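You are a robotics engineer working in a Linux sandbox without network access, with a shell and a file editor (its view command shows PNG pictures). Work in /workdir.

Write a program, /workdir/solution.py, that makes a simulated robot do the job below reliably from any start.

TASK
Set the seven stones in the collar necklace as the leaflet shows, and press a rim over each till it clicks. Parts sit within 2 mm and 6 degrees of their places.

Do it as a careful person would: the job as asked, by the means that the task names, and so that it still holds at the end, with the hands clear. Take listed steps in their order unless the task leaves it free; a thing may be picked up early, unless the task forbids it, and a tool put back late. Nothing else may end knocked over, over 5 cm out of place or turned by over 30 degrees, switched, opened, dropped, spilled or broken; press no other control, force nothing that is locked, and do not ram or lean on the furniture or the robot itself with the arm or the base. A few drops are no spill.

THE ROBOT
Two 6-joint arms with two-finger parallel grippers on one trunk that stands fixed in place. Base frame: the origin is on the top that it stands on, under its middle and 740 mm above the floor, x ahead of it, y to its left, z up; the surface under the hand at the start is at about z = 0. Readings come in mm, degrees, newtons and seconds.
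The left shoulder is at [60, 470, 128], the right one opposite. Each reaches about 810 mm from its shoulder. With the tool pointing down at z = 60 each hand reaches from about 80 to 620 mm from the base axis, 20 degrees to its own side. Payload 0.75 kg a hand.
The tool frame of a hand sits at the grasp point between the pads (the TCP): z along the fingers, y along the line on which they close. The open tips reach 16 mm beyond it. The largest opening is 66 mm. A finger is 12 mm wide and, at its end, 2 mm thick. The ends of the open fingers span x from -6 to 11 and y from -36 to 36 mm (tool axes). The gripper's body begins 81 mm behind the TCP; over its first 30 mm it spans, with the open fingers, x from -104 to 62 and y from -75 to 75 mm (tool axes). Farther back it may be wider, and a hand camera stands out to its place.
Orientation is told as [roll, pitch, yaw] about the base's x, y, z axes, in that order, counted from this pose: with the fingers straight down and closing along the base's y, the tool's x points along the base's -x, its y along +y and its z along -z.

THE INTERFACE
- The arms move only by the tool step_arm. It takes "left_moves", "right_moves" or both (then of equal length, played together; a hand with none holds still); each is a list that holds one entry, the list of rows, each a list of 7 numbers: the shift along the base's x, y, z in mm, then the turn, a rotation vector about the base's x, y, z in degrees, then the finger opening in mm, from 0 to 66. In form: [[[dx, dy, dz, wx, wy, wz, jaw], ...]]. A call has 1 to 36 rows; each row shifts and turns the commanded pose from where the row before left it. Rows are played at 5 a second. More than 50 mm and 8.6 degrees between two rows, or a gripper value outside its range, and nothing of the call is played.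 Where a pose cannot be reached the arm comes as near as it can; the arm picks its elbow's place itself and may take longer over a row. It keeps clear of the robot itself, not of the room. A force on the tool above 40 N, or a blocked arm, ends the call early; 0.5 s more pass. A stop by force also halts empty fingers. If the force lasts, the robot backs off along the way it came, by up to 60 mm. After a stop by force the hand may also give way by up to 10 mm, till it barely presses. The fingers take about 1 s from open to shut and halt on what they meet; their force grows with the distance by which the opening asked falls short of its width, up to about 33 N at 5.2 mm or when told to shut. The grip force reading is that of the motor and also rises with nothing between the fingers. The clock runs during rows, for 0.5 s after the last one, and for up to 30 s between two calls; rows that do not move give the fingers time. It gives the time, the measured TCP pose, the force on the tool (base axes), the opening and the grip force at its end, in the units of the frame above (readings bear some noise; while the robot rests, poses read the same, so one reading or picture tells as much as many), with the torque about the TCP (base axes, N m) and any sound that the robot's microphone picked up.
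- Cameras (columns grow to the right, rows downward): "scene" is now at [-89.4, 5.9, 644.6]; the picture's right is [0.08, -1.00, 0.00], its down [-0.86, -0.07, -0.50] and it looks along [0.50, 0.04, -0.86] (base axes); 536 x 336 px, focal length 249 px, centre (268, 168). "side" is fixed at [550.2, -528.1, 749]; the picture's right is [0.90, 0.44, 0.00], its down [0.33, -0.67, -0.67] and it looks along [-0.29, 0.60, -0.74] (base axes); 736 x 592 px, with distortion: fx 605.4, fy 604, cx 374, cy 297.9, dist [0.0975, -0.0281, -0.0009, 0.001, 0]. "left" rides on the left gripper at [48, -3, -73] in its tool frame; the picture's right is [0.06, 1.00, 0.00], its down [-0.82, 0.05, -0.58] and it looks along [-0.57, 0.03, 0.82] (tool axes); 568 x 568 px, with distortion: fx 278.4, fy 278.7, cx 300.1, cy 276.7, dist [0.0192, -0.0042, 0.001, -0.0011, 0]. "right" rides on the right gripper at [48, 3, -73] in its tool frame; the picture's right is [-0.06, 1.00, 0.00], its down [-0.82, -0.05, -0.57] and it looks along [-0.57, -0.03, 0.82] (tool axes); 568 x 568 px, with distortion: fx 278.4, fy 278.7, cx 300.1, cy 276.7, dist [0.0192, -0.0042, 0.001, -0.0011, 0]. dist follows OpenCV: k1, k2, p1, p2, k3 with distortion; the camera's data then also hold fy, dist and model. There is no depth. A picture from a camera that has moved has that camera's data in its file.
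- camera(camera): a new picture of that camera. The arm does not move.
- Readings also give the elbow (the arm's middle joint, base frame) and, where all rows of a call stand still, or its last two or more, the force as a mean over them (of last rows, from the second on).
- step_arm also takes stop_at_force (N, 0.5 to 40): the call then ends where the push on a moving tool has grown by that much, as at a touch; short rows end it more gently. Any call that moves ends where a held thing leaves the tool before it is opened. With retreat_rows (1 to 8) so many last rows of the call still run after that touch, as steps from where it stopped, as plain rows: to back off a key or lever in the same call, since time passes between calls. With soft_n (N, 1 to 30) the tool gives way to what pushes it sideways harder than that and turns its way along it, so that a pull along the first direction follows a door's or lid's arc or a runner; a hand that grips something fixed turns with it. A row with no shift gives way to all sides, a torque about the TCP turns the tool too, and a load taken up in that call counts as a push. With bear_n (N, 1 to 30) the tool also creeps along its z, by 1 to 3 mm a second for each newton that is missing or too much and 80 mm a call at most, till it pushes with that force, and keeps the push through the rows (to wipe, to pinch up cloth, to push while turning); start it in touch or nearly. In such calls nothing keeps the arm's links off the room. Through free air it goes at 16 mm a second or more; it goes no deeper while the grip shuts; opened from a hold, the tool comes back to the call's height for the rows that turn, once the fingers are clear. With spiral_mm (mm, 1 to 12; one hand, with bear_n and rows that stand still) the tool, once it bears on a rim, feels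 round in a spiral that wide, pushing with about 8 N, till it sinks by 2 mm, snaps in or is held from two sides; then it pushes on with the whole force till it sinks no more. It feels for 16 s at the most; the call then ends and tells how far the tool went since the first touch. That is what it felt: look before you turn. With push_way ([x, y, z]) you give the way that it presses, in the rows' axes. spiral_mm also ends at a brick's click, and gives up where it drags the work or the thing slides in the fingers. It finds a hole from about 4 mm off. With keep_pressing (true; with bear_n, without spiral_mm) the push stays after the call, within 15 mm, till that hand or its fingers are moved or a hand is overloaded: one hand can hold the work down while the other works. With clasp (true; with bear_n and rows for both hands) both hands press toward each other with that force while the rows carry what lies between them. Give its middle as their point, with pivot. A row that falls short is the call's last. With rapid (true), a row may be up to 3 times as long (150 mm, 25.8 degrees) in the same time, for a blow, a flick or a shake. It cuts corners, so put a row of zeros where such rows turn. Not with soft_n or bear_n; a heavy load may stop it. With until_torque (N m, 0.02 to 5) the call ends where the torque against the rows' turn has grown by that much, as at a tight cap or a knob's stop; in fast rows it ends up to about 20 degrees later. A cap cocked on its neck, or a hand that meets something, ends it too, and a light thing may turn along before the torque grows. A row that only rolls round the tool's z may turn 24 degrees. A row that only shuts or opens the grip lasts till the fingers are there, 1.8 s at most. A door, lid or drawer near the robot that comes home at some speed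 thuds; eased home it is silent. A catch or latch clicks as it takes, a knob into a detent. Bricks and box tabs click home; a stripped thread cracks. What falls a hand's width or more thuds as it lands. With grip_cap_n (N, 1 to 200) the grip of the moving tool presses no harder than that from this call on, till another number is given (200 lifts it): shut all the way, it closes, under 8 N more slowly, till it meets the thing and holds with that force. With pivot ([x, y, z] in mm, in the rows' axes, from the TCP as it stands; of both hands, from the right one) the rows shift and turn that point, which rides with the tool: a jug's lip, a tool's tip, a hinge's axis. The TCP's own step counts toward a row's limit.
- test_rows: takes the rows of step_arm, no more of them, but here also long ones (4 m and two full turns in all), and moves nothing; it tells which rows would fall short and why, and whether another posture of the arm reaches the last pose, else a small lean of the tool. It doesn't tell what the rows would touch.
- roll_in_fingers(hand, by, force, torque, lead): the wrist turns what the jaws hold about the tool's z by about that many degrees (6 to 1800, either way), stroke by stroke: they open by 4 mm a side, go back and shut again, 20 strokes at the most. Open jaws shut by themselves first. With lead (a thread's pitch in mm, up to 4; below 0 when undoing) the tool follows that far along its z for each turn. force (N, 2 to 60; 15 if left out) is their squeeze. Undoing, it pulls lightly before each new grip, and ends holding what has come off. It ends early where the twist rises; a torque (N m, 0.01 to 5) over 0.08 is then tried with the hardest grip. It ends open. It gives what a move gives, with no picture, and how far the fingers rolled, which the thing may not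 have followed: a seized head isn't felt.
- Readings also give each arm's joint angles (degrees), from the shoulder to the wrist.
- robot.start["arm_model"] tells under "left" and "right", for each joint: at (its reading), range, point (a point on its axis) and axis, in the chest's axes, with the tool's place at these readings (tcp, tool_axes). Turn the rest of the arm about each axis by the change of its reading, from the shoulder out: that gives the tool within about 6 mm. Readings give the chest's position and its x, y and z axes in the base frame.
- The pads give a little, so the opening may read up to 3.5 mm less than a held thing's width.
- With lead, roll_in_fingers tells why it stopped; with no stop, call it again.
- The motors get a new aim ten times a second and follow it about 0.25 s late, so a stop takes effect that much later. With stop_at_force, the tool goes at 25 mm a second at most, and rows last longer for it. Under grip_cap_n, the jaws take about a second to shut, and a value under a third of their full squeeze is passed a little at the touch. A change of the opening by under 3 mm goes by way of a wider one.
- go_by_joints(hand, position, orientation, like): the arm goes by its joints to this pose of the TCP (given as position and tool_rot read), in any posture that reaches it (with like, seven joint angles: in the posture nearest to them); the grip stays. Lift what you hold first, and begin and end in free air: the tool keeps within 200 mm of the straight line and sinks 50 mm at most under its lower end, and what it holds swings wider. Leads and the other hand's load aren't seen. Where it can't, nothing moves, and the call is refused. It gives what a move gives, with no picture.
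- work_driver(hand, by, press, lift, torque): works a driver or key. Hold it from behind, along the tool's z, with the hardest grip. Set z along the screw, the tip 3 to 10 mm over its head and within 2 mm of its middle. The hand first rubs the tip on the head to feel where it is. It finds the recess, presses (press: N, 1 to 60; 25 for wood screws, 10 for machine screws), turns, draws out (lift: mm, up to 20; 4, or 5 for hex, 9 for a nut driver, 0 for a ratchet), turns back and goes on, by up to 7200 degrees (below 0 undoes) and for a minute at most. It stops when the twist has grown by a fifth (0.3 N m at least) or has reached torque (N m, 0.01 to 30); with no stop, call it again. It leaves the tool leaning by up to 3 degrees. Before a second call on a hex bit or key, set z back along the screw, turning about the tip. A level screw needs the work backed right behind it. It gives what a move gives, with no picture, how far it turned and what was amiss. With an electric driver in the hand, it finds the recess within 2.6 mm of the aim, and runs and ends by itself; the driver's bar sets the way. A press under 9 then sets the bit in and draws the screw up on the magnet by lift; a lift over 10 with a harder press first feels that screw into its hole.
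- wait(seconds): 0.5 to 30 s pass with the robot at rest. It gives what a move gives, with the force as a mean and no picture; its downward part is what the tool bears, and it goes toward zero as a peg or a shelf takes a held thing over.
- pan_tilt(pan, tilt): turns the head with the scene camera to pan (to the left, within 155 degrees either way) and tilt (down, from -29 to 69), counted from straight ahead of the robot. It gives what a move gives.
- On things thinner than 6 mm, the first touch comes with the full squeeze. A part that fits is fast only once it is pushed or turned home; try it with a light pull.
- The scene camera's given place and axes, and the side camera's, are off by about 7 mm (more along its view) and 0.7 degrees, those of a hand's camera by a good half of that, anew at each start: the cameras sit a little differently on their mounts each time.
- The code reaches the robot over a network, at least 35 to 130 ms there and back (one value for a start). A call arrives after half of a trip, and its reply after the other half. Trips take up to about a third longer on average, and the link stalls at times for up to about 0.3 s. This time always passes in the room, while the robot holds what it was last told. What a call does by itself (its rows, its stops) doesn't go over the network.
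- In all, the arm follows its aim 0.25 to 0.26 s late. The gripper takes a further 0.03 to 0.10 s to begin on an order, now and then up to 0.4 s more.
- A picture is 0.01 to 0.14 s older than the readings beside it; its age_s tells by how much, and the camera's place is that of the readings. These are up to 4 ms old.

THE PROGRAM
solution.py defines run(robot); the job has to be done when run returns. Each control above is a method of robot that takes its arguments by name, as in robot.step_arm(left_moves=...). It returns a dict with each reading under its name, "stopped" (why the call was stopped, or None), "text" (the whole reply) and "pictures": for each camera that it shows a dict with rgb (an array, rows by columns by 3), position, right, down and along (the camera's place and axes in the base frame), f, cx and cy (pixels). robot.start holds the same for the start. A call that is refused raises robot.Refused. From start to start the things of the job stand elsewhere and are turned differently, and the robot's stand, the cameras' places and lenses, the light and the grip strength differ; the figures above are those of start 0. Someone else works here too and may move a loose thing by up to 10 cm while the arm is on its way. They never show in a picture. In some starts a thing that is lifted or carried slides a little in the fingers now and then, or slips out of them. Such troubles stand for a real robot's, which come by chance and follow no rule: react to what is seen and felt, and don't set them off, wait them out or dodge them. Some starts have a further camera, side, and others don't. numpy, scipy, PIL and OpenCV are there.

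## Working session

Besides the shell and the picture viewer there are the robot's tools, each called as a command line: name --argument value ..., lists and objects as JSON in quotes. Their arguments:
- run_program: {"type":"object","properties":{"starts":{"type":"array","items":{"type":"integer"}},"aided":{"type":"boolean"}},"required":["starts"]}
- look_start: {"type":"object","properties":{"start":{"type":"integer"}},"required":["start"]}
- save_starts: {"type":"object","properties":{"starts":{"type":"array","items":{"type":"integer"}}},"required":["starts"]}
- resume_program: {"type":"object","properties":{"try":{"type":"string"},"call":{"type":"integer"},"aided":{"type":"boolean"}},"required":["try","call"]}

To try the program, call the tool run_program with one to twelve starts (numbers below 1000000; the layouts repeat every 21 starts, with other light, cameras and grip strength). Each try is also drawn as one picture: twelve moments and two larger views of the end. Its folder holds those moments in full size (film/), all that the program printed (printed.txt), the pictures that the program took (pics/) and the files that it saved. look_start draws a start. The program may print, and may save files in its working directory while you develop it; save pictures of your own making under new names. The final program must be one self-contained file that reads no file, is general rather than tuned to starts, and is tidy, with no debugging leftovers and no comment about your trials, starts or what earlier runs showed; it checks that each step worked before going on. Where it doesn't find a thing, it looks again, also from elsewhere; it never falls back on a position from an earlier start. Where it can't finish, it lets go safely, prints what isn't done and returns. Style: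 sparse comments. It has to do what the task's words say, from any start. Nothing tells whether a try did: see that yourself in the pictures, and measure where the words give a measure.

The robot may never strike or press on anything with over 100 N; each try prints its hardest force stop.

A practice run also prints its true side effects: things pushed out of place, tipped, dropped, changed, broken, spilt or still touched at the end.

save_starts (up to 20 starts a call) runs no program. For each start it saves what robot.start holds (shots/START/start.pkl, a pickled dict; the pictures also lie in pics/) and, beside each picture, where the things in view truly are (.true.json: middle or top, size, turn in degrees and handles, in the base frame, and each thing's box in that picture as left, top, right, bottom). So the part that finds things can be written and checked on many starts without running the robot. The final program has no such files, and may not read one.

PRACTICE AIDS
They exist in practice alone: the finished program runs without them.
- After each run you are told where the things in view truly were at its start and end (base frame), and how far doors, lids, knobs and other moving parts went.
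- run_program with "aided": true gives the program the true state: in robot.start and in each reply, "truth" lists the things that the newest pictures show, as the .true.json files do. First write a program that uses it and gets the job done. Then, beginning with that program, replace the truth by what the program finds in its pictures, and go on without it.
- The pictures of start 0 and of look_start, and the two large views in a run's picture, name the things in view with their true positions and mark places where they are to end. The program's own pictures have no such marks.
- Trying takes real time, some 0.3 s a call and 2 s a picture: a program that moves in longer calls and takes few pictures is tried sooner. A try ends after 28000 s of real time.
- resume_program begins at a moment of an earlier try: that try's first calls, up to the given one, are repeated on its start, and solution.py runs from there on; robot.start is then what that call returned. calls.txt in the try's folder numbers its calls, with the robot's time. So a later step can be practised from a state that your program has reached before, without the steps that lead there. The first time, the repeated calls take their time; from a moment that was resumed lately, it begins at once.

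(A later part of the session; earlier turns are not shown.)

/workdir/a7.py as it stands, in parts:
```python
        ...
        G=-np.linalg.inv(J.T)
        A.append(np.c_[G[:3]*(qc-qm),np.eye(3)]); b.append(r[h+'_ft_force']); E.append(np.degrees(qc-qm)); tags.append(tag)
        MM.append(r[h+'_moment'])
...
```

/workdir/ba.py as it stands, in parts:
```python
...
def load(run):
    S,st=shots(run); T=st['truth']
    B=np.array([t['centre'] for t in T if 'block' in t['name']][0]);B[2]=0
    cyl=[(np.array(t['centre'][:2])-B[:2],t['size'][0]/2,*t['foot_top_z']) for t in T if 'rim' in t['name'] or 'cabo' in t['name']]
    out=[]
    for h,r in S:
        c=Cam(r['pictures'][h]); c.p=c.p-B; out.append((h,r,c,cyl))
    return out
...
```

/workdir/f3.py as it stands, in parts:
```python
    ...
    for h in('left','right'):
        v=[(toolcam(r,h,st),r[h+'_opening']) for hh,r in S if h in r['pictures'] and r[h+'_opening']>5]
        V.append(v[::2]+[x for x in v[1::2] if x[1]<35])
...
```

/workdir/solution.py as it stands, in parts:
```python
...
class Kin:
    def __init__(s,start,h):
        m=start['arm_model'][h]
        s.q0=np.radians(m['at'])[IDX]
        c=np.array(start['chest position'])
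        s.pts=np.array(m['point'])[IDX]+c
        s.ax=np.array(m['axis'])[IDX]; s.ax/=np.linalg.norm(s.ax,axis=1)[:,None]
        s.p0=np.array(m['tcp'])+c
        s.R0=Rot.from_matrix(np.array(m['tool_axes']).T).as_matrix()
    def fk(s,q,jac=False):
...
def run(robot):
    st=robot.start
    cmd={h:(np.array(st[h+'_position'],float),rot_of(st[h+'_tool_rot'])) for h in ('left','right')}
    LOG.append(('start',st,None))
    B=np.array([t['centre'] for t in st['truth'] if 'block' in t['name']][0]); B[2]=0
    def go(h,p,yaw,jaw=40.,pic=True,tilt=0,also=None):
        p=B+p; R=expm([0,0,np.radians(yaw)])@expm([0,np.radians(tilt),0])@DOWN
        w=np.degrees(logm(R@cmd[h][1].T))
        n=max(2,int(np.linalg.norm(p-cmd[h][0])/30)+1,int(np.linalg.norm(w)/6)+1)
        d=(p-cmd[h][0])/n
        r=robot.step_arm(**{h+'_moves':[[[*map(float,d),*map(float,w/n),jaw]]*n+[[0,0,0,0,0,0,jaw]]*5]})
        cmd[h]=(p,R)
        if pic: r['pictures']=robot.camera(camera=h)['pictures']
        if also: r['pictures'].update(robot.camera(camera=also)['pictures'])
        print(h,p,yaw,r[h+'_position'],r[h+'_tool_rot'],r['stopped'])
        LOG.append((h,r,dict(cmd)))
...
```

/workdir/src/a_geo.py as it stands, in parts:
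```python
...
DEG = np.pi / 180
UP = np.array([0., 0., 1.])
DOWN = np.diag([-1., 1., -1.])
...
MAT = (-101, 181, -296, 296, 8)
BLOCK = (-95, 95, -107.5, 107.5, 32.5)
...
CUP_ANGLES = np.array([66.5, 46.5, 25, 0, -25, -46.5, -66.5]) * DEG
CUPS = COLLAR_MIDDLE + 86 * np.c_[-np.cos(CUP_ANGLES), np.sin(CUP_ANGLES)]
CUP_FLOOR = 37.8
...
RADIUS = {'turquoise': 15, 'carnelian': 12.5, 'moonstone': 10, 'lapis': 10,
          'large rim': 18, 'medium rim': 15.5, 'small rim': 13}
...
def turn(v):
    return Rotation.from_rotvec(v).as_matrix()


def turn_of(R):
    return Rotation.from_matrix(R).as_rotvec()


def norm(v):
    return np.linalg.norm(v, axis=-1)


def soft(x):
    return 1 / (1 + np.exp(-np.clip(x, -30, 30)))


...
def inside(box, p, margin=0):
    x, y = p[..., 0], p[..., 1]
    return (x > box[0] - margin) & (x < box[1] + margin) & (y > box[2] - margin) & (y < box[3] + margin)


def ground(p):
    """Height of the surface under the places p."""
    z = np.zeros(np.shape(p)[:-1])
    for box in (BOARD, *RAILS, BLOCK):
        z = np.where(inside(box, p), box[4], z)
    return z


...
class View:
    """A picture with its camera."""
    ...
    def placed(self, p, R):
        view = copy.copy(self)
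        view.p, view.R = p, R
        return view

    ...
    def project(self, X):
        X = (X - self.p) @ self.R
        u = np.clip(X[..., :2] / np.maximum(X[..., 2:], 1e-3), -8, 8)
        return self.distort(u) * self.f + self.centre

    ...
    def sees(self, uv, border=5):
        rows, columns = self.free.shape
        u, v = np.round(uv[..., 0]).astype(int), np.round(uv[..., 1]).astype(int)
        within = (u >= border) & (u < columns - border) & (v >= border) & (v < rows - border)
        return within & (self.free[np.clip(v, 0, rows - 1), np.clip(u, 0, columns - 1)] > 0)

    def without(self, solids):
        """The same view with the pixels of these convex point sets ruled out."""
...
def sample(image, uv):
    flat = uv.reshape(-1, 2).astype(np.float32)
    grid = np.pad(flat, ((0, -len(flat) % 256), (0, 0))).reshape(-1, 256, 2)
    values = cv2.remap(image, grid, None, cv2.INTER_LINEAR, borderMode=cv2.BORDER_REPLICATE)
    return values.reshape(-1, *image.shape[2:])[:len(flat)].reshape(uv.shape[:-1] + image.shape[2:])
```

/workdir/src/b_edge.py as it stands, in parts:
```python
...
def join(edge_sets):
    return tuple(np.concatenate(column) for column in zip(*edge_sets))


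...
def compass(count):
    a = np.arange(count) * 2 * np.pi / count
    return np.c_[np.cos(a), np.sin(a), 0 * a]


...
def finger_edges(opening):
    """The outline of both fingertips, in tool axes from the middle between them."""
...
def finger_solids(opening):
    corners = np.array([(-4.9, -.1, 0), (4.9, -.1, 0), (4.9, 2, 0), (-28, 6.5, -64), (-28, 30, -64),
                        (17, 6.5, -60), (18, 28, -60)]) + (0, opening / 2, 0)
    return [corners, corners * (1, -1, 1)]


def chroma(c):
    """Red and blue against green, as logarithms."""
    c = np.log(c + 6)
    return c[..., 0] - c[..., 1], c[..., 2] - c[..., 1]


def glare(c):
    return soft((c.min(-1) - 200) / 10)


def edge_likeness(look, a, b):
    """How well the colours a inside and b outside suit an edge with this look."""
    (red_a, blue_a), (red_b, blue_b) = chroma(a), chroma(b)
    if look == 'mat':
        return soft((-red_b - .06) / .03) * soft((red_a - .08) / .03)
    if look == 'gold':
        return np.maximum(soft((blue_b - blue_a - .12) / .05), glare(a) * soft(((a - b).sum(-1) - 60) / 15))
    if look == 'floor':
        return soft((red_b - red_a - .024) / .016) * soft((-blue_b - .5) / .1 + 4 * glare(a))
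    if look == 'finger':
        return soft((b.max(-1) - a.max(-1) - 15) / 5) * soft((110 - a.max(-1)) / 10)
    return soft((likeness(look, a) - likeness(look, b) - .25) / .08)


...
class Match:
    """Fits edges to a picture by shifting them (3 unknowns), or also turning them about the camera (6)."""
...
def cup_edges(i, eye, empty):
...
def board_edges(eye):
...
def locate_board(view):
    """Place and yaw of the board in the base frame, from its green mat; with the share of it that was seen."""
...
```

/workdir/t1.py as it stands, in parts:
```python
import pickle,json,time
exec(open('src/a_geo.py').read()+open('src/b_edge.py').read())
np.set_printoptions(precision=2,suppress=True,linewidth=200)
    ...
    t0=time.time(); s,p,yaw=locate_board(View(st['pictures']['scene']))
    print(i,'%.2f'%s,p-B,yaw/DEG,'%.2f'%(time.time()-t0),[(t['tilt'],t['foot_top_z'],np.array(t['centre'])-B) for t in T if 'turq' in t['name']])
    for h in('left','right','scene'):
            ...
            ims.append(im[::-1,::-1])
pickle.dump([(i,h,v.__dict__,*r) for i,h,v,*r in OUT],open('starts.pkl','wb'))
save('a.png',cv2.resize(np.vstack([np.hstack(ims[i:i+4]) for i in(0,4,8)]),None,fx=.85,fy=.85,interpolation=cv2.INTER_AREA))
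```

View /workdir/pics/a.png

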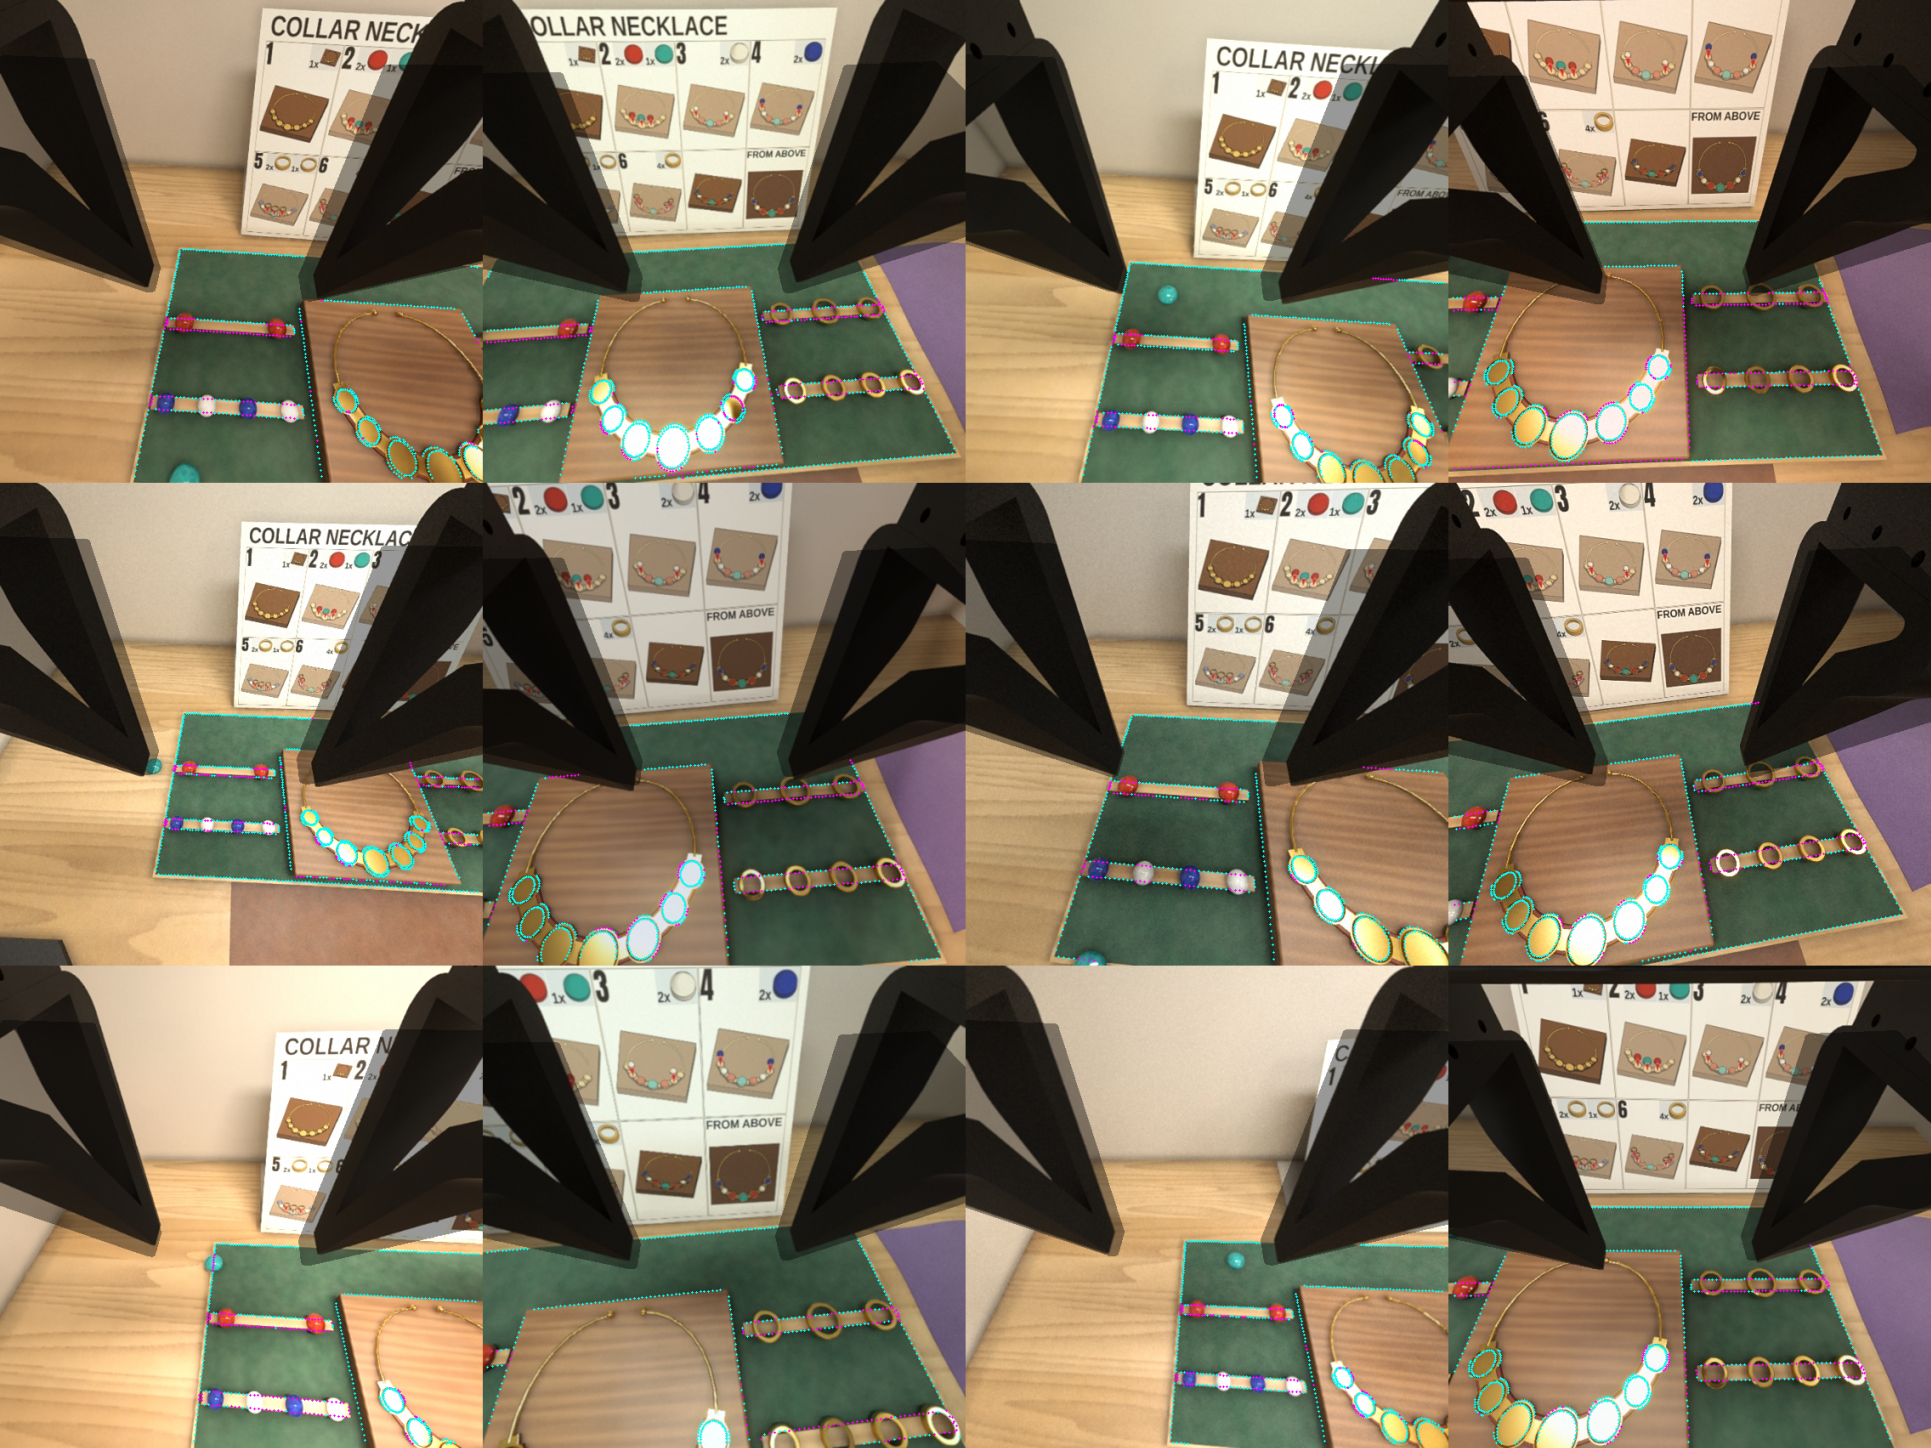

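```bash
cd /workdir && cat > lib.py <<'E'
import pickle,json,time,glob
import os
exec(''.join(open(f).read() for f in sorted(glob.glob('/workdir/src/[a-y]_*.py'))))
np.set_printoptions(precision=2,suppress=True,linewidth=200)
def save(n,im): cv2.imwrite('/workdir/pics/'+n,np.ascontiguousarray(np.clip(im,0,255).astype(np.uint8)[...,::-1]))
def mk(d):
    v=View.__new__(View); v.__dict__=d; return v
def short(n): return n.replace(' cabochon','').replace(' bezel','')
def grid(ims,cols):
    ims=list(ims)
    while len(ims)%cols: ims.append(ims[0]*0)
    return np.vstack([np.hstack(ims[i:i+cols]) for i in range(0,len(ims),cols)])
E
cat > t2.py <<'E'
from lib import *
D=pickle.load(open('starts.pkl','rb'))
rows={}
for i,h,v,share,hits,T in D:
    if hits<100: continue
    v=mk(v)
    def col(X):
        uv=v.project(np.array(X,float)); ok=v.sees(uv)
        if ok.mean()<.3: return None
        return np.median(sample(v.rgb,uv[ok]),0)
    g=np.random.default_rng(0).uniform(size=(300,2))
    S={'mat':[col(np.c_[100+g[:,0]*70,-280+g[:,1]*560,8+0*g[:,0]])],'block':[col(np.c_[-20+g[:,0]*70,-40+g[:,1]*80,32+0*g[:,0]])],'rail':[col(np.c_[55+0*g[:,0],170+g[:,1]*70,16+0*g[:,0]])]}
    for n,p in T:
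        n=short(n)
        if n in STONES: S.setdefault(n,[]).append(col(np.r_[compass(12)*RADIUS[n]*.6,compass(12)*3]+p+UP*6))
        if n in RIMS: S.setdefault('rim',[]).append(col(compass(24)*(RADIUS[n]-2)+p+UP*7))
    m=S['mat'][0]
    if m is None: continue
    for k,cs in S.items():
        for c in cs:
            if c is not None: rows.setdefault((h=='scene',k),[]).append(np.r_[chroma(c),np.log(c[1]+6),np.subtract(chroma(c),chroma(m)),np.log((c[1]+6)/(m[1]+6))])
for k,r in sorted(rows.items()):
    r=np.array(r); print(k,len(r)); print('    p2',np.percentile(r,2,0),' med',np.median(r,0),' p98',np.percentile(r,98,0))
E
python t2.py
```

```text
(False, 'block') 37
    p2 [ 0.18 -0.38  4.6   0.47 -0.1  -0.  ]  med [ 0.27 -0.3   4.84  0.53 -0.07  0.15]  p98 [ 0.36 -0.19  5.12  0.56  0.02  0.5 ]
(False, 'carnelian') 56
    p2 [ 0.9  -0.5   3.96  1.18 -0.25 -0.62]  med [ 1.01 -0.38  4.2   1.27 -0.15 -0.45]  p98 [ 1.12 -0.27  4.48  1.35 -0.09 -0.26]
(False, 'lapis') 34
    p2 [-0.3   0.67  4.12 -0.02  0.88 -0.5 ]  med [-0.21  0.71  4.31  0.04  0.96 -0.34]  p98 [-0.16  0.76  4.66  0.1   0.98 -0.17]
(False, 'mat') 38
    p2 [-0.31 -0.3   4.5   0.    0.    0.  ]  med [-0.26 -0.24  4.64  0.    0.    0.  ]  p98 [-0.18 -0.16  4.9   0.    0.    0.  ]
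(False, 'moonstone') 38
    p2 [-0.01 -0.08  5.26  0.22  0.16  0.6 ]  med [ 0.01 -0.03  5.46  0.27  0.2   0.78]  p98 [0.05 0.   5.56 0.31 0.27 0.96]
(False, 'rail') 23
    p2 [ 0.12 -0.44  4.86  0.36 -0.18  0.27]  med [ 0.21 -0.34  5.11  0.47 -0.11  0.41]  p98 [ 0.26 -0.25  5.42  0.51 -0.02  0.67]
(False, 'rim') 134
    p2 [-0.   -0.72  4.59  0.26 -0.47 -0.01]  med [ 0.21 -0.61  4.99  0.48 -0.38  0.36]  p98 [ 0.33 -0.04  5.56  0.54  0.19  0.98]
(False, 'turquoise') 10
    p2 [-0.97 -0.12  4.75 -0.72  0.14  0.06]  med [-0.88 -0.08  5.09 -0.63  0.17  0.46]  p98 [-0.7  -0.02  5.38 -0.5   0.19  0.55]
(True, 'block') 20
    p2 [ 0.23 -0.39  4.6   0.5  -0.12 -0.04]  med [ 0.29 -0.33  4.84  0.54 -0.11  0.08]  p98 [ 0.37 -0.28  5.07  0.57 -0.08  0.31]
(True, 'carnelian') 40
    p2 [ 0.65 -0.43  4.03  0.89 -0.15 -0.62]  med [ 0.84 -0.28  4.36  1.09 -0.06 -0.37]  p98 [ 1.01 -0.17  4.73  1.23  0.09 -0.09]
(True, 'lapis') 40
    p2 [-0.31  0.36  4.11 -0.    0.6  -0.51]  med [-0.14  0.56  4.4   0.09  0.8  -0.31]  p98 [-0.04  0.75  4.7   0.19  0.94 -0.11]
(True, 'mat') 20
    p2 [-0.32 -0.29  4.55  0.    0.    0.  ]  med [-0.24 -0.23  4.71  0.    0.    0.  ]  p98 [-0.18 -0.18  5.01  0.    0.    0.  ]
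(True, 'moonstone') 40
    p2 [-0.04 -0.09  5.25  0.21  0.16  0.48]  med [ 0.   -0.03  5.51  0.26  0.19  0.76]  p98 [ 0.05 -0.    5.56  0.29  0.23  1.  ]
(True, 'rail') 20
    p2 [ 0.1  -0.42  4.86  0.34 -0.15  0.26]  med [ 0.19 -0.33  5.14  0.44 -0.11  0.37]  p98 [ 0.27 -0.29  5.43  0.48 -0.07  0.61]
(True, 'rim') 140
    p2 [ 0.09 -0.53  4.47  0.37 -0.28 -0.21]  med [ 0.19 -0.43  4.72  0.44 -0.21 -0.02]  p98 [ 0.29 -0.34  5.01  0.49 -0.15  0.28]
(True, 'turquoise') 20
    p2 [-0.9  -0.11  4.76 -0.6   0.13  0.04]  med [-0.76 -0.06  5.09 -0.54  0.18  0.43]  p98 [-0.51  0.    5.49 -0.28  0.19  0.57]
```

```bash
cd /workdir && python - <<'E'
import re
s=open('src/a_geo.py').read()
s=s.replace("    return Rotation.from_rotvec(v).as_matrix()","    return cv2.Rodrigues(np.asarray(v, float))[0]")
open('src/a_geo.py','w').write(s)
s=open('src/b_edge.py').read()
s=s.replace('''def edge_likeness(''','''def likeness(kind, c):
    red, blue = chroma(c)
    if kind == 'carnelian':
        return soft((red - .62) / .08)
    if kind == 'lapis':
        return soft((blue - .3) / .08) * soft((.05 - red) / .05)
    if kind == 'turquoise':
        return soft((-red - .5) / .06) * soft((blue + .2) / .04)
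    if kind == 'moonstone':
        return soft((.13 - abs(red)) / .03) * soft((blue + .18) / .03) * soft((c.min(-1) - 85) / 10)
    return np.maximum(soft((-blue - .47) / .04), glare(c))


def edge_likeness(''')
open('src/b_edge.py','w').write(s)
E
cat > src/c_hand.py <<'E'
class Trouble(Exception):
    """A step did not work."""


class Chain:
    """An arm's kinematics as its motors tell them, in the base frame."""
    JOINTS = [0, 1, 3, 4, 5, 6]

    def __init__(self, start, name):
        model = start['arm_model'][name]
        chest, axes = np.array(start['chest position']), np.array(start['chest axes'])
        self.rest = np.array(model['at'])[self.JOINTS] * DEG
        self.limits = np.array(model['range'])[self.JOINTS].T * DEG
        self.points = np.array(model['point'])[self.JOINTS] @ axes + chest
        self.axes = np.array(model['axis'])[self.JOINTS] @ axes
        self.axes /= norm(self.axes)[:, None]
        self.tcp = np.array(model['tcp']) @ axes + chest
        self.tool = Rotation.from_matrix((np.array(model['tool_axes']) @ axes).T).as_matrix()

    def pose(self, q):
        """Position, orientation and Jacobian of the tool."""
        R, t, axes, points = np.eye(3), np.zeros(3), np.zeros((6, 3)), np.zeros((6, 3))
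        for i, (axis, point, angle) in enumerate(zip(self.axes, self.points, q - self.rest)):
            axes[i], points[i] = R @ axis, R @ point + t
            step = turn(axis * angle)
            t, R = R @ (point - step @ point) + t, R @ step
        p = R @ self.tcp + t
        return p, R @ self.tool, np.r_[np.cross(axes, p - points).T, axes.T]


def solve(pose, p, R, q):
    """Joint angles near q at which the function pose gives p and R, or None."""
    for _ in range(40):
        now_p, now_R, J = pose(q)
        step = np.linalg.lstsq(J, np.r_[p - now_p, turn_of(R @ now_R.T)], rcond=None)[0]
        q = q + step * min(1, .25 / (abs(step).max() + 1e-12))
        if abs(step).max() < 2e-5:
            return q
    return None


def upright(yaw):
    return turn(UP * yaw) @ DOWN


class Hand:
    """One arm: learns from its camera where it truly is, and offsets the friction of its joints."""
    TIPS = np.array([4.2, 0, 14.3])
    FRICTION = np.array([.1, 1.05, .38, .15, .17, .1]) * DEG
    # Unknowns: joint offsets, sag, local joint errors, tip shift and turn, board shift and turn.
    LOCAL = slice(12, 18)
    DOUBT = np.r_[np.full(6, 1.5 * DEG), np.full(6, .8 * DEG), np.full(6, .1 * DEG),
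                  [4, 4, 4], np.full(3, .5 * DEG), [10, 10, 3], .2 * DEG, .2 * DEG, 1.5 * DEG]

    def __init__(self, robot, name, origin, yaw):
        self.robot, self.name = robot, name
        self.origin, self.axes = origin, turn(UP * yaw)
        self.chain = Chain(robot.start, name)
        p, R = self.tool_reading(robot.start)
        view = View(robot.start['pictures'][name])
        self.lens, self.lens_axes = R.T @ (view.p - p), R.T @ view.R
        self.lens_from_tips = self.lens - self.TIPS
        self.gain = np.ones(3, np.float32)
        self.q = solve(self.chain.pose, p, R, self.chain.rest)
        self.aim = self.q.copy()
        self.opening = self.jaw = robot.start[name + '_opening']
        self.errors = np.zeros(len(self.DOUBT))
        self.spread = np.diag(self.DOUBT ** 2)
        self.band = np.c_[np.zeros(6), self.FRICTION]
        self.band_spread = np.array([np.diag([.5 * DEG, .25 * w]) ** 2 for w in self.FRICTION])
        self.clicked = False
        self.held = None

    def tool_reading(self, reply):
        R = Rotation.from_euler('xyz', reply[self.name + '_tool_rot'], degrees=True).as_matrix() @ DOWN
        return np.array(reply[self.name + '_position'], float), R

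    def pose(self, q, errors=None):
        """Where the fingertips truly are at these motor angles, with the Jacobian."""
        e = self.errors if errors is None else errors
        lever = self.chain.pose(q)[2][2] / 500
        p, R, J = self.chain.pose(q + e[:6] + e[6:12] * lever + e[self.LOCAL])
        reach = R @ (self.TIPS + e[18:21])
        to_work = turn(e[27:]) @ self.axes.T
        J = np.r_[to_work @ (J[:3] + np.cross(J[3:].T, reach).T), to_work @ J[3:]]
        return to_work @ (p + reach - self.origin) + e[24:27], to_work @ R @ turn(e[21:24]), J

    @property
    def tips(self):
        return self.pose(self.q)[0]

    @property
    def tool(self):
        return self.pose(self.q)[1]

    def camera_pose(self, errors=None):
        p, R, _ = self.pose(self.q, errors)
        return p + R @ self.lens_from_tips, R @ self.lens_axes

    def moved_to(self, q):
        kept = np.exp(-norm(q - self.q) / (12 * DEG))
        self.errors[self.LOCAL] *= kept
        self.spread[self.LOCAL] *= kept
        self.spread[:, self.LOCAL] *= kept
        self.spread[self.LOCAL, self.LOCAL] += np.diag(self.DOUBT[self.LOCAL] ** 2 * (1.1 - kept ** 2))
        self.q = q

    def play(self, aims, jaws=None, **options):
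        """Sends the motors through these joint aims, one a row."""
        rows = []
        p, R, _ = self.chain.pose(self.aim)
        for i, aim in enumerate(aims):
            next_p, next_R, _ = self.chain.pose(aim)
            shift, twist = next_p - p, turn_of(next_R @ R.T) / DEG
            pieces = int(max(norm(shift) / 48, norm(twist) / 8.4)) + 1
            self.jaw = self.jaw if jaws is None else float(np.clip(jaws[i], 0, 66))
            rows += [[*(shift / pieces).tolist(), *(twist / pieces).tolist(), self.jaw]] * pieces
            p, R = next_p, next_R
        self.aim = aims[-1]
        for first in range(0, len(rows), 36):
            reply = self.robot.step_arm(**{self.name + '_moves': [rows[first:first + 36]]}, **options)
            self.clicked |= 'click' in reply['text']
            self.opening = reply[self.name + '_opening']
            self.moved_to(solve(self.chain.pose, *self.tool_reading(reply), self.q))
            if reply['stopped']:
                self.aim = self.q + self.band[:, 0]
                self.band_spread[:, 0, 0] += self.FRICTION ** 2
                break
        return reply

    def follow(self, path, jaw=None, learn=True):
        """Leads each joint along the path by its friction, then lets it rest in the middle of its dead band."""
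        steps = np.diff([self.q, *path], axis=0)
        way, aims = np.zeros(6), []
        for q, step in zip(path, steps):
            way = np.clip(way + step / (.02 * DEG), -1, 1)
            aims.append(q + self.band[:, 0] + way * self.band[:, 1])
        aims += [aims[-1]] * 4 + [path[-1] + self.band[:, 0]]
        reply = self.play(aims, None if jaw is None else [jaw] * len(aims))
        self.band_spread[:, 0, 0] += (.02 * DEG + .015 * norm(steps.sum(0))) ** 2
        if learn and not reply['stopped']:
            for j in np.flatnonzero(abs(way) > .9):
                h = np.array([1, way[j]])
                link = self.band_spread[j] @ h
                gain = link / (h @ link + (.06 * DEG) ** 2)
                self.band[j] += gain * (path[-1][j] - self.q[j])
                self.band_spread[j] -= np.outer(gain, link)
        return reply

    def plan(self, places, R):
        """Joint angles along straight lines through the places, turning to R and easing out at the end."""
        p0, R0, _ = self.pose(self.q)
        places = np.array([p0, *places])
        twist = turn_of(R @ R0.T)
        marks = np.r_[0, np.cumsum(norm(np.diff(places, axis=0)) + 1e-6)]
        count = int(max(marks[-1] / 16, norm(twist) / (5 * DEG), np.sqrt(marks[-1]))) + 1
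        path, q = [], self.q
        for s in np.sin(np.arange(1, count + 1) / count * np.pi / 2):
            p = np.array([np.interp(s * marks[-1], marks, column) for column in places.T])
            q = solve(self.pose, p, turn(twist * s) @ R0, q)
            if q is None:
                raise Trouble(f'the {self.name} hand cannot reach {np.round(p)}')
            path.append(q)
        return path

    def go(self, place, R=None, via=(), jaw=None, learn=True):
        R = self.tool if R is None else R
        return self.follow(self.plan([*via, place], R), jaw, learn)

    def grip(self, *jaws):
        return self.play([self.aim] * len(jaws), jaws)

    def picture(self):
        """A new picture, placed where the camera is believed to be, with the fingers ruled out."""
        view = View(self.robot.camera(camera=self.name)['pictures'][self.name])
        view.rgb *= self.gain
        R = view.R @ self.lens_axes.T
        self.moved_to(solve(self.chain.pose, view.p - R @ self.lens, R, self.q))
        p, R, _ = self.pose(self.q)
        return view.placed(*self.camera_pose()).without(s @ R.T + p for s in finger_solids(self.opening))

    def locate(self, view, scenery):
        """Corrects the believed pose by a picture. The view comes back rightly placed, or None."""
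        p, R = self.camera_pose()
        slopes = []
        for nudge in np.diag(self.DOUBT * 1e-3):
            next_p, next_R = self.camera_pose(self.errors + nudge)
            slopes.append(np.r_[p - next_p, turn_of(R @ next_R.T)] / nudge.max())
        link = self.spread @ np.array(slopes)
        spread = np.array(slopes).T @ link
        gain = link @ np.linalg.inv(spread)
        errors = self.errors.copy()
        for width in (2., .1):
            view = view.placed(*self.camera_pose(errors))
            match = Match(view, *scenery(view), spread * width + np.diag(np.repeat([.3, .1 * DEG], 3)) ** 2)
            if match.hits < 25 or match.share < .35:
                return None
            errors += gain @ match.shift
            if norm(match.shift[:3]) < 3 and norm(match.shift[3:]) < DEG:
                break
        after = np.linalg.inv(np.linalg.inv(spread) + match.knowledge / 2)
        self.errors = errors
        self.spread = self.spread - gain @ (spread - after) @ gain.T
        self.match = match
        return view.placed(*self.camera_pose())

    def balance_colours(self, view):
        x, y = np.meshgrid(np.linspace(-90, 170, 40), np.linspace(-285, 285, 80))
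        p = np.stack([x, y, np.full(x.shape, MAT[4])], -1)
        uv = view.project(p[(ground(p) == MAT[4]) & ~inside(BLOCK, p, 25)])
        red, blue = chroma(sample(view.rgb, uv[view.sees(uv)]))
        if len(red) > 50:
            self.gain *= np.exp([-.26 - np.median(red), 0, -.24 - np.median(blue)]).astype(np.float32)

    def find_fingers(self):
        """Measures where the camera sits on the gripper, from the fingertips at two openings."""
        found, spread = [], 4.5
        for jaw in (48, 22):
            self.grip(*[jaw] * 5)
            view = self.picture().placed(self.lens_from_tips, self.lens_axes)
            view.free[:] = 1
            for _ in range(2):
                match = Match(view, finger_edges(self.opening), np.eye(3) * spread ** 2)
                view.p, spread = view.p - match.shift, 1.
            if match.share < .6:
                return False
            found.append(view.p)
            self.lens_from_tips, self.errors[18:21] = view.p, self.errors[18:21] - view.p + self.lens_from_tips
        self.lens_from_tips = .7 * found[0] + .3 * found[1]
        return norm(found[0] - found[1]) < 1.2


E
python - <<'E'
s=open('/workdir/src/c_hand.py').read()
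s=s.replace("match = Match(view, *scenery(view), spread","match = Match(*scenery(view), spread")
open('/workdir/src/c_hand.py','w').write(s)
E
cat > src/z_dev.py <<'E'

import pickle as _pk, time as _time
np.set_printoptions(precision=2,suppress=True,linewidth=200)
class Rec:
    def __init__(s,robot):
        s.r=robot; s.start=robot.start; s.Refused=robot.Refused; s.n=0; s.log=[]; s.truth=robot.start.get('truth'); s.last=robot.start
    def __getattr__(s,k):
        f=getattr(s.r,k)
        def g(**a):
            s.n+=1; r=f(**a)
            if r.get('truth'): s.truth=r['truth']
            if 't' in r: s.last=r
            rr=dict(r); rr['pictures']={c:{x:y for x,y in p.items() if x!='rgb'} for c,p in (r.get('pictures') or {}).items()}
            s.log.append((s.n,k,a,rr))
            if r.get('stopped'): print('   STOP',s.n,r['stopped'])
            t=r.get('text','')
            for line in t.splitlines():
                if 'sound' in line.lower() or 'click' in line or 'thud' in line or 'short' in line: print('   TEXT',s.n,line[:200])
            return r
        return g
    def dump(s,**extra): _pk.dump(dict(log=s.log,**extra),open('log.pkl','wb'))
E
cat > x1.py <<'E'
def run(robot):
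    robot=Rec(robot); VIEWS=[]
    try: exp(robot,VIEWS)
    finally: robot.dump(views=VIEWS)
def exp(robot,VIEWS):
    st=robot.start
    B=np.array([t['centre'] for t in st['truth'] if 'block' in t['name']][0]); B[2]=0
    def truth(n): return [(np.r_[np.array(t['centre'][:2])-B[:2],t['foot_top_z'][0]],t['tilt']) for t in robot.truth if t['name'].replace(' bezel','').startswith(n)]
    s,origin,yaw=locate_board(View(st['pictures']['scene']))
    L,Rr=(Hand(robot,h,origin,yaw) for h in('left','right'))
    def scenery(view): return view,join([board_edges(view.p)]+[cup_edges(j,view.p,True) for j in range(7)])
    def look(h,tag=''):
        before=h.tips; v=h.picture(); mid=h.tips; v2=h.locate(v,scenery)
        if v2 is None: print('LOST',tag); return v
        print(robot.n,'t=%.0f'%robot.last['t'],tag,'tips',h.tips,'tilt',h.tool[:2,2]/DEG,'corr',h.tips-mid,'rd',mid-before,h.match.hits,'%.2f'%h.match.share,'open',h.opening,'F',robot.last[h.name+'_ft_force'])
        VIEWS.append((robot.n,h.name,tag,v2.p,v2.R,h.gain.copy(),h.tips,h.tool,h.opening)); return v2
    def servo(h,p,R,n=3,tol=.4,tag=''):
        for i in range(n):
            h.go(p,R); v=look(h,tag)
            print('      err',h.tips-p,'band',h.band[:,0]/DEG,h.band[:,1]/DEG)
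            if norm(h.tips-p)<tol: break
        return v
    Rr.go(np.array([-20,-300,200.]),upright(0))
    h=L
    h.go(np.array([-50,40,170.]),upright(0)); v=look(h); h.balance_colours(v)
    h.go(np.array([-45,10,95.]),upright(0)); look(h)
    print('fingers',h.find_fingers(),h.lens_from_tips-(h.lens-h.TIPS)); look(h)
    for kind,ci in(('carnelian',2),('moonstone',1),('lapis',0)):
        p=min([x[0] for x in truth(kind) if x[0][1]>110] or [np.array([-35,183,16.])],key=lambda p:p[1]) if kind=='carnelian' else np.array([-35,137 if ci==1 else 183,16.])
        R=upright(-90*DEG); w=2*RADIUS[kind]
        h.go(p+UP*45,R,via=[np.r_[h.tips[:2],70],np.r_[p[:2],70]],jaw=w+12); look(h,kind)
        servo(h,p+UP*16,R,2,tag=kind); servo(h,p+UP*1.5,R,3,tag=kind)
        h.grip(w+6,w+2,w-2,w-6,0,0,0); look(h,kind+' gripped')
        h.go(p+UP*45,R); look(h,kind+' held')
        c=np.r_[CUPS[ci],CUP_FLOOR]; R=upright(-90*DEG-CUP_ANGLES[ci])
        h.go(c+UP*15,R,via=[np.r_[h.tips[:2],68],np.r_[c[:2],68]]); look(h,kind+' held')
        servo(h,c+UP*6,R,3,tag=kind+' held'); servo(h,c+UP*2.5,R,1,tag=kind+' held')
        print(truth(kind),c)
        h.grip(w-2,w+1,w+4,w+6,w+6); look(h,kind+' set')
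        h.go(c+UP*25,R); look(h,kind+' set'); print(truth(kind),c)
E
cat > mk.sh <<'E'
#!/bin/bash
cd /workdir; cat src/[a-z]_*.py $1 > solution.py; python -m py_compile solution.py
E
chmod +x mk.sh; ./mk.sh x1.py; python -c "
import pickle;st=pickle.load(open('/workdir/shots/0/start.pkl','rb'));print(st['arm_model']);print(st['chest axes'],st.keys())"
```

```text
{'left': {'at': [49.32, 0.89, 0.0, 81.32, 0.01, 98.42, 49.23], 'range': [[-175.0, 175.0], [-104.0, 70.0], [0.0, 0.0], [2.0, 178.0], [-175.0, 175.0], [-105.0, 126.0], [-175.0, 175.0]], 'point': [[60.0, 470.0, -48.0], [60.0, 470.0, 0.0], [60.0, 470.0, 0.0], [101.8, 421.3, 299.1], [231.0, 271.1, 326.2], [295.6, 195.9, 339.8], [294.8, 196.8, 235.0]], 'axis': [[0.0, 0.0, -1.0], [0.7584, 0.6518, 0.0], [0.0, 0.0, 0.0], [0.7584, 0.6518, 0.0], [-0.6458, 0.7514, -0.1356], [0.7584, 0.6518, -0.0002], [0.0073, -0.0082, 0.9999]], 'slides': [False, False, False, False, False, False, False], 'tcp': [294.2, 197.5, 140.0], 'tool_axes': [[-1.0, 0.0009, 0.0065], [0.0009, 1.0, 0.0082], [-0.0065, 0.0082, -0.9999]]}, 'right': {'at': [61.32, 26.07, 0.0, 44.46, -0.02, 110.25, 61.2], 'range': [[-175.0, 175.0], [-104.0, 70.0], [0.0, 0.0], [2.0, 178.0], [-175.0, 175.0], [-105.0, 126.0], [-175.0, 175.0]], 'point': [[60.0, -470.0, -48.0], [60.0, -470.0, 0.0], [60.0, -470.0, 0.0], [148.9, -307.4, 243.3], [239.4, -142.0, 310.0], [284.7, -59.2, 343.3], [284.0, -60.5, 238.6]], 'axis': [[0.0, 0.0, 1.0], [-0.8773, 0.4799, 0.0], [0.0, 0.0, 0.0], [-0.8773, 0.4799, 0.0], [0.4524, 0.8272, 0.3333], [-0.8773, 0.48, -0.0004], [-0.0062, -0.0121, -0.9999]], 'slides': [False, False, False, False, False, False, False], 'tcp': [283.5, -61.7, 143.6], 'tool_axes': [[-1.0, -0.0011, 0.0054], [-0.0012, 0.9999, -0.0121], [-0.0054, -0.0121, -0.9999]]}}
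[[1.0, 0.0004, 0.0], [-0.0004, 1.0, 0.0], [0.0, 0.0, 1.0]] dict_keys(['stopped', 'text', 't', 'left_position', 'left_tool_rot', 'left_ft_force', 'left_moment', 'left_opening', 'left_grip_force', 'left_joint angles', 'left_elbow', 'right_position', 'right_tool_rot', 'right_ft_force', 'right_moment', 'right_opening', 'right_grip_force', 'right_joint angles', 'right_elbow', 'chest position', 'chest axes', 'head pan, tilt', 'pictures', 'arm_model'])
```

run_program --starts '[0]' --aided true

```text
start 0: the program ran to its end; ended at 139 s after 100 calls; force stops 0; side effects: none; picture: runs/007_start0/film.png
truly, at the start (base frame, mm): turquoise cabochon middle [186.0, 225.0, 14.0], turned -118.0 degrees; carnelian cabochon middle [340.0, 248.0, 22.0], turned 127.0 degrees; carnelian cabochon middle [340.0, 124.0, 22.0], turned 164.0 degrees; moonstone cabochon middle [250.0, 209.0, 22.0], turned -159.0 degrees; moonstone cabochon middle [250.0, 117.0, 22.0], turned -122.0 degrees; lapis cabochon middle [250.0, 163.0, 22.0], turned -85.0 degrees; lapis cabochon middle [250.0, 255.0, 22.0], turned -48.0 degrees; large bezel rim middle [340.0, -226.0, 20.0], turned 90.0 degrees; medium bezel rim middle [340.0, -164.0, 20.0], turned 90.0 degrees; medium bezel rim middle [340.0, -288.0, 20.0], turned 90.0 degrees; small bezel rim middle [250.0, -295.0, 20.0], turned 90.0 degrees; small bezel rim middle [250.0, -249.0, 20.0], turned 90.0 degrees; small bezel rim middle [250.0, -203.0, 20.0], turned 90.0 degrees; small bezel rim middle [250.0, -157.0, 20.0], turned 90.0 degrees; collar setting block middle [285.0, -20.0, 24.0], turned -90.0 degrees; green work board middle [325.0, -20.0, 8.0], turned -90.0 degrees
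truly, at the end (base frame, mm): turquoise cabochon middle [186.0, 225.0, 14.0], turned -118.0 degrees; carnelian cabochon middle [340.0, 248.0, 22.0], turned 127.0 degrees; carnelian cabochon middle [219.0, 17.0, 43.0], turned 141.0 degrees; moonstone cabochon middle [250.0, 209.0, 22.0], turned -159.0 degrees; moonstone cabochon middle [238.0, 43.0, 43.0], turned -169.0 degrees; lapis cabochon middle [263.0, 59.0, 43.0], turned -151.0 degrees; lapis cabochon middle [250.0, 255.0, 22.0], turned -48.0 degrees; large bezel rim middle [340.0, -226.0, 20.0], turned 90.0 degrees; medium bezel rim middle [340.0, -164.0, 20.0], turned 90.0 degrees; medium bezel rim middle [340.0, -288.0, 20.0], turned 90.0 degrees; small bezel rim middle [250.0, -295.0, 20.0], turned 90.0 degrees; small bezel rim middle [250.0, -249.0, 20.0], turned 90.0 degrees; small bezel rim middle [250.0, -203.0, 20.0], turned 90.0 degrees; small bezel rim middle [250.0, -157.0, 20.0], turned 90.0 degrees; collar setting block middle [285.0, -20.0, 24.0], turned -90.0 degrees; green work board middle [325.0, -20.0, 8.0], turned -90.0 degrees
.1  1.06 0.35 0.09 0.12 0.16]
80 t=112 lapis tips [-36.26 183.71  17.67] tilt [-0.    0.11] corr [-0.2  -0.08  0.07] rd [-0.26  0.98 -0.01] 379 0.46 open 32.2 F [-2.5, 5.8, -2.6]
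      err [-1.26  0.71  0.17] band [ 0.5  -0.16 -0.23 -1.27 -0.87  1.26] [0.09 1.06 0.35 0.08 0.12 0.16]
82 t=114 lapis tips [-35.36 184.12  17.91] tilt [-0.28 -0.03] corr [ 0.19  0.24 -0.17] rd [-0.45  0.87  0.1 ] 379 0.46 open 32.2 F [-4.1, 5.6, -3.3]
      err [-0.36  1.12  0.41] band [ 0.54 -0.15 -0.21 -1.36 -0.93  1.42] [0.08 1.06 0.35 0.06 0.13 0.15]
84 t=117 lapis gripped tips [-35.59 183.89  18.25] tilt [-0.25  0.05] corr [ 0.07 -0.04 -0.01] rd [-0.54  0.96  0.05] 338 0.42 open 18.3 F [-3.1, 4.7, -0.2]
86 t=120 lapis held tips [-35.12 182.88  61.95] tilt [ 0.08 -0.02] corr [0.05 0.2  0.11] rd [-0.68  0.58  0.07] 439 0.59 open 18.3 F [0.6, 0.1, -3.7]
88 t=125 lapis held tips [-22.52  80.42  47.  ] tilt [-0.03  1.81] corr [ 0.01 -0.35 -0.1 ] rd [-0.25  1.27  0.27] 109 0.55 open 18.3 F [-0.6, 2.8, -2.2]
90 t=127 lapis held tips [-24.47  78.59  45.26] tilt [ 0.21 -0.17] corr [-0.01 -0.27  0.09] rd [-0.05  1.34  0.02] 106 0.56 open 18.3 F [1.0, -3.7, -1.5]
      err [-2.18 -0.27  1.46] band [ 0.22 -1.36  0.9  -0.63 -2.11  0.44] [0.08 1.04 0.35 0.07 0.13 0.15]
92 t=129 lapis held tips [-22.95  80.34  45.28] tilt [0.   0.09] corr [ 0.14 -0.08  0.12] rd [-0.15  1.27  0.16] 103 0.55 open 18.3 F [1.4, -2.4, -0.7]
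      err [-0.66  1.47  1.48] band [ 0.19 -1.26  0.84 -0.62 -2.13  0.43] [0.08 1.06 0.35 0.07 0.12 0.15]
94 t=131 lapis held tips [-22.59  80.02  44.45] tilt [0.08 0.23] corr [-0.17  0.1  -0.1 ] rd [-0.03  1.13  0.22] 103 0.54 open 18.3 F [-3.6, 5.5, -3.1]
      err [-0.3   1.15  0.65] band [ 0.19 -1.24  0.86 -0.58 -2.16  0.39] [0.08 1.06 0.35 0.07 0.13 0.15]
96 t=133 lapis held tips [-22.03  79.37  41.15] tilt [0.12 0.05] corr [0.06 0.06 0.02] rd [-0.37  1.37 -0.31] 95 0.52 open 18.3 F [2.6, -4.9, 0.9]
      err [0.27 0.5  0.85] band [ 0.17 -1.25  0.97 -0.53 -2.21  0.38] [0.08 1.06 0.36 0.07 0.13 0.15]
[(array([-23.,  79.,  39.]), 1), (array([-35., 275.,  16.]), 0)] [-22.29  78.87  37.8 ]
98 t=136 lapis set tips [-21.42  79.11  40.78] tilt [ 0.22 -0.02] corr [-0.26 -0.07 -0.5 ] rd [-0.08  1.38 -0.01] 121 0.56 open 25.9 F [1.0, -0.9, 0.9]
100 t=138 lapis set tips [-22.59  79.96  62.44] tilt [-0.17  0.11] corr [ 0.1 -0.1 -0. ] rd [-0.01  1.03  0.34] 143 0.62 open 25.9 F [-2.2, 2.8, -3.8]
[(array([-22.,  79.,  38.]), 0), (array([-35., 275.,  16.]), 0)] [-22.29  78.87  37.8 ]
```

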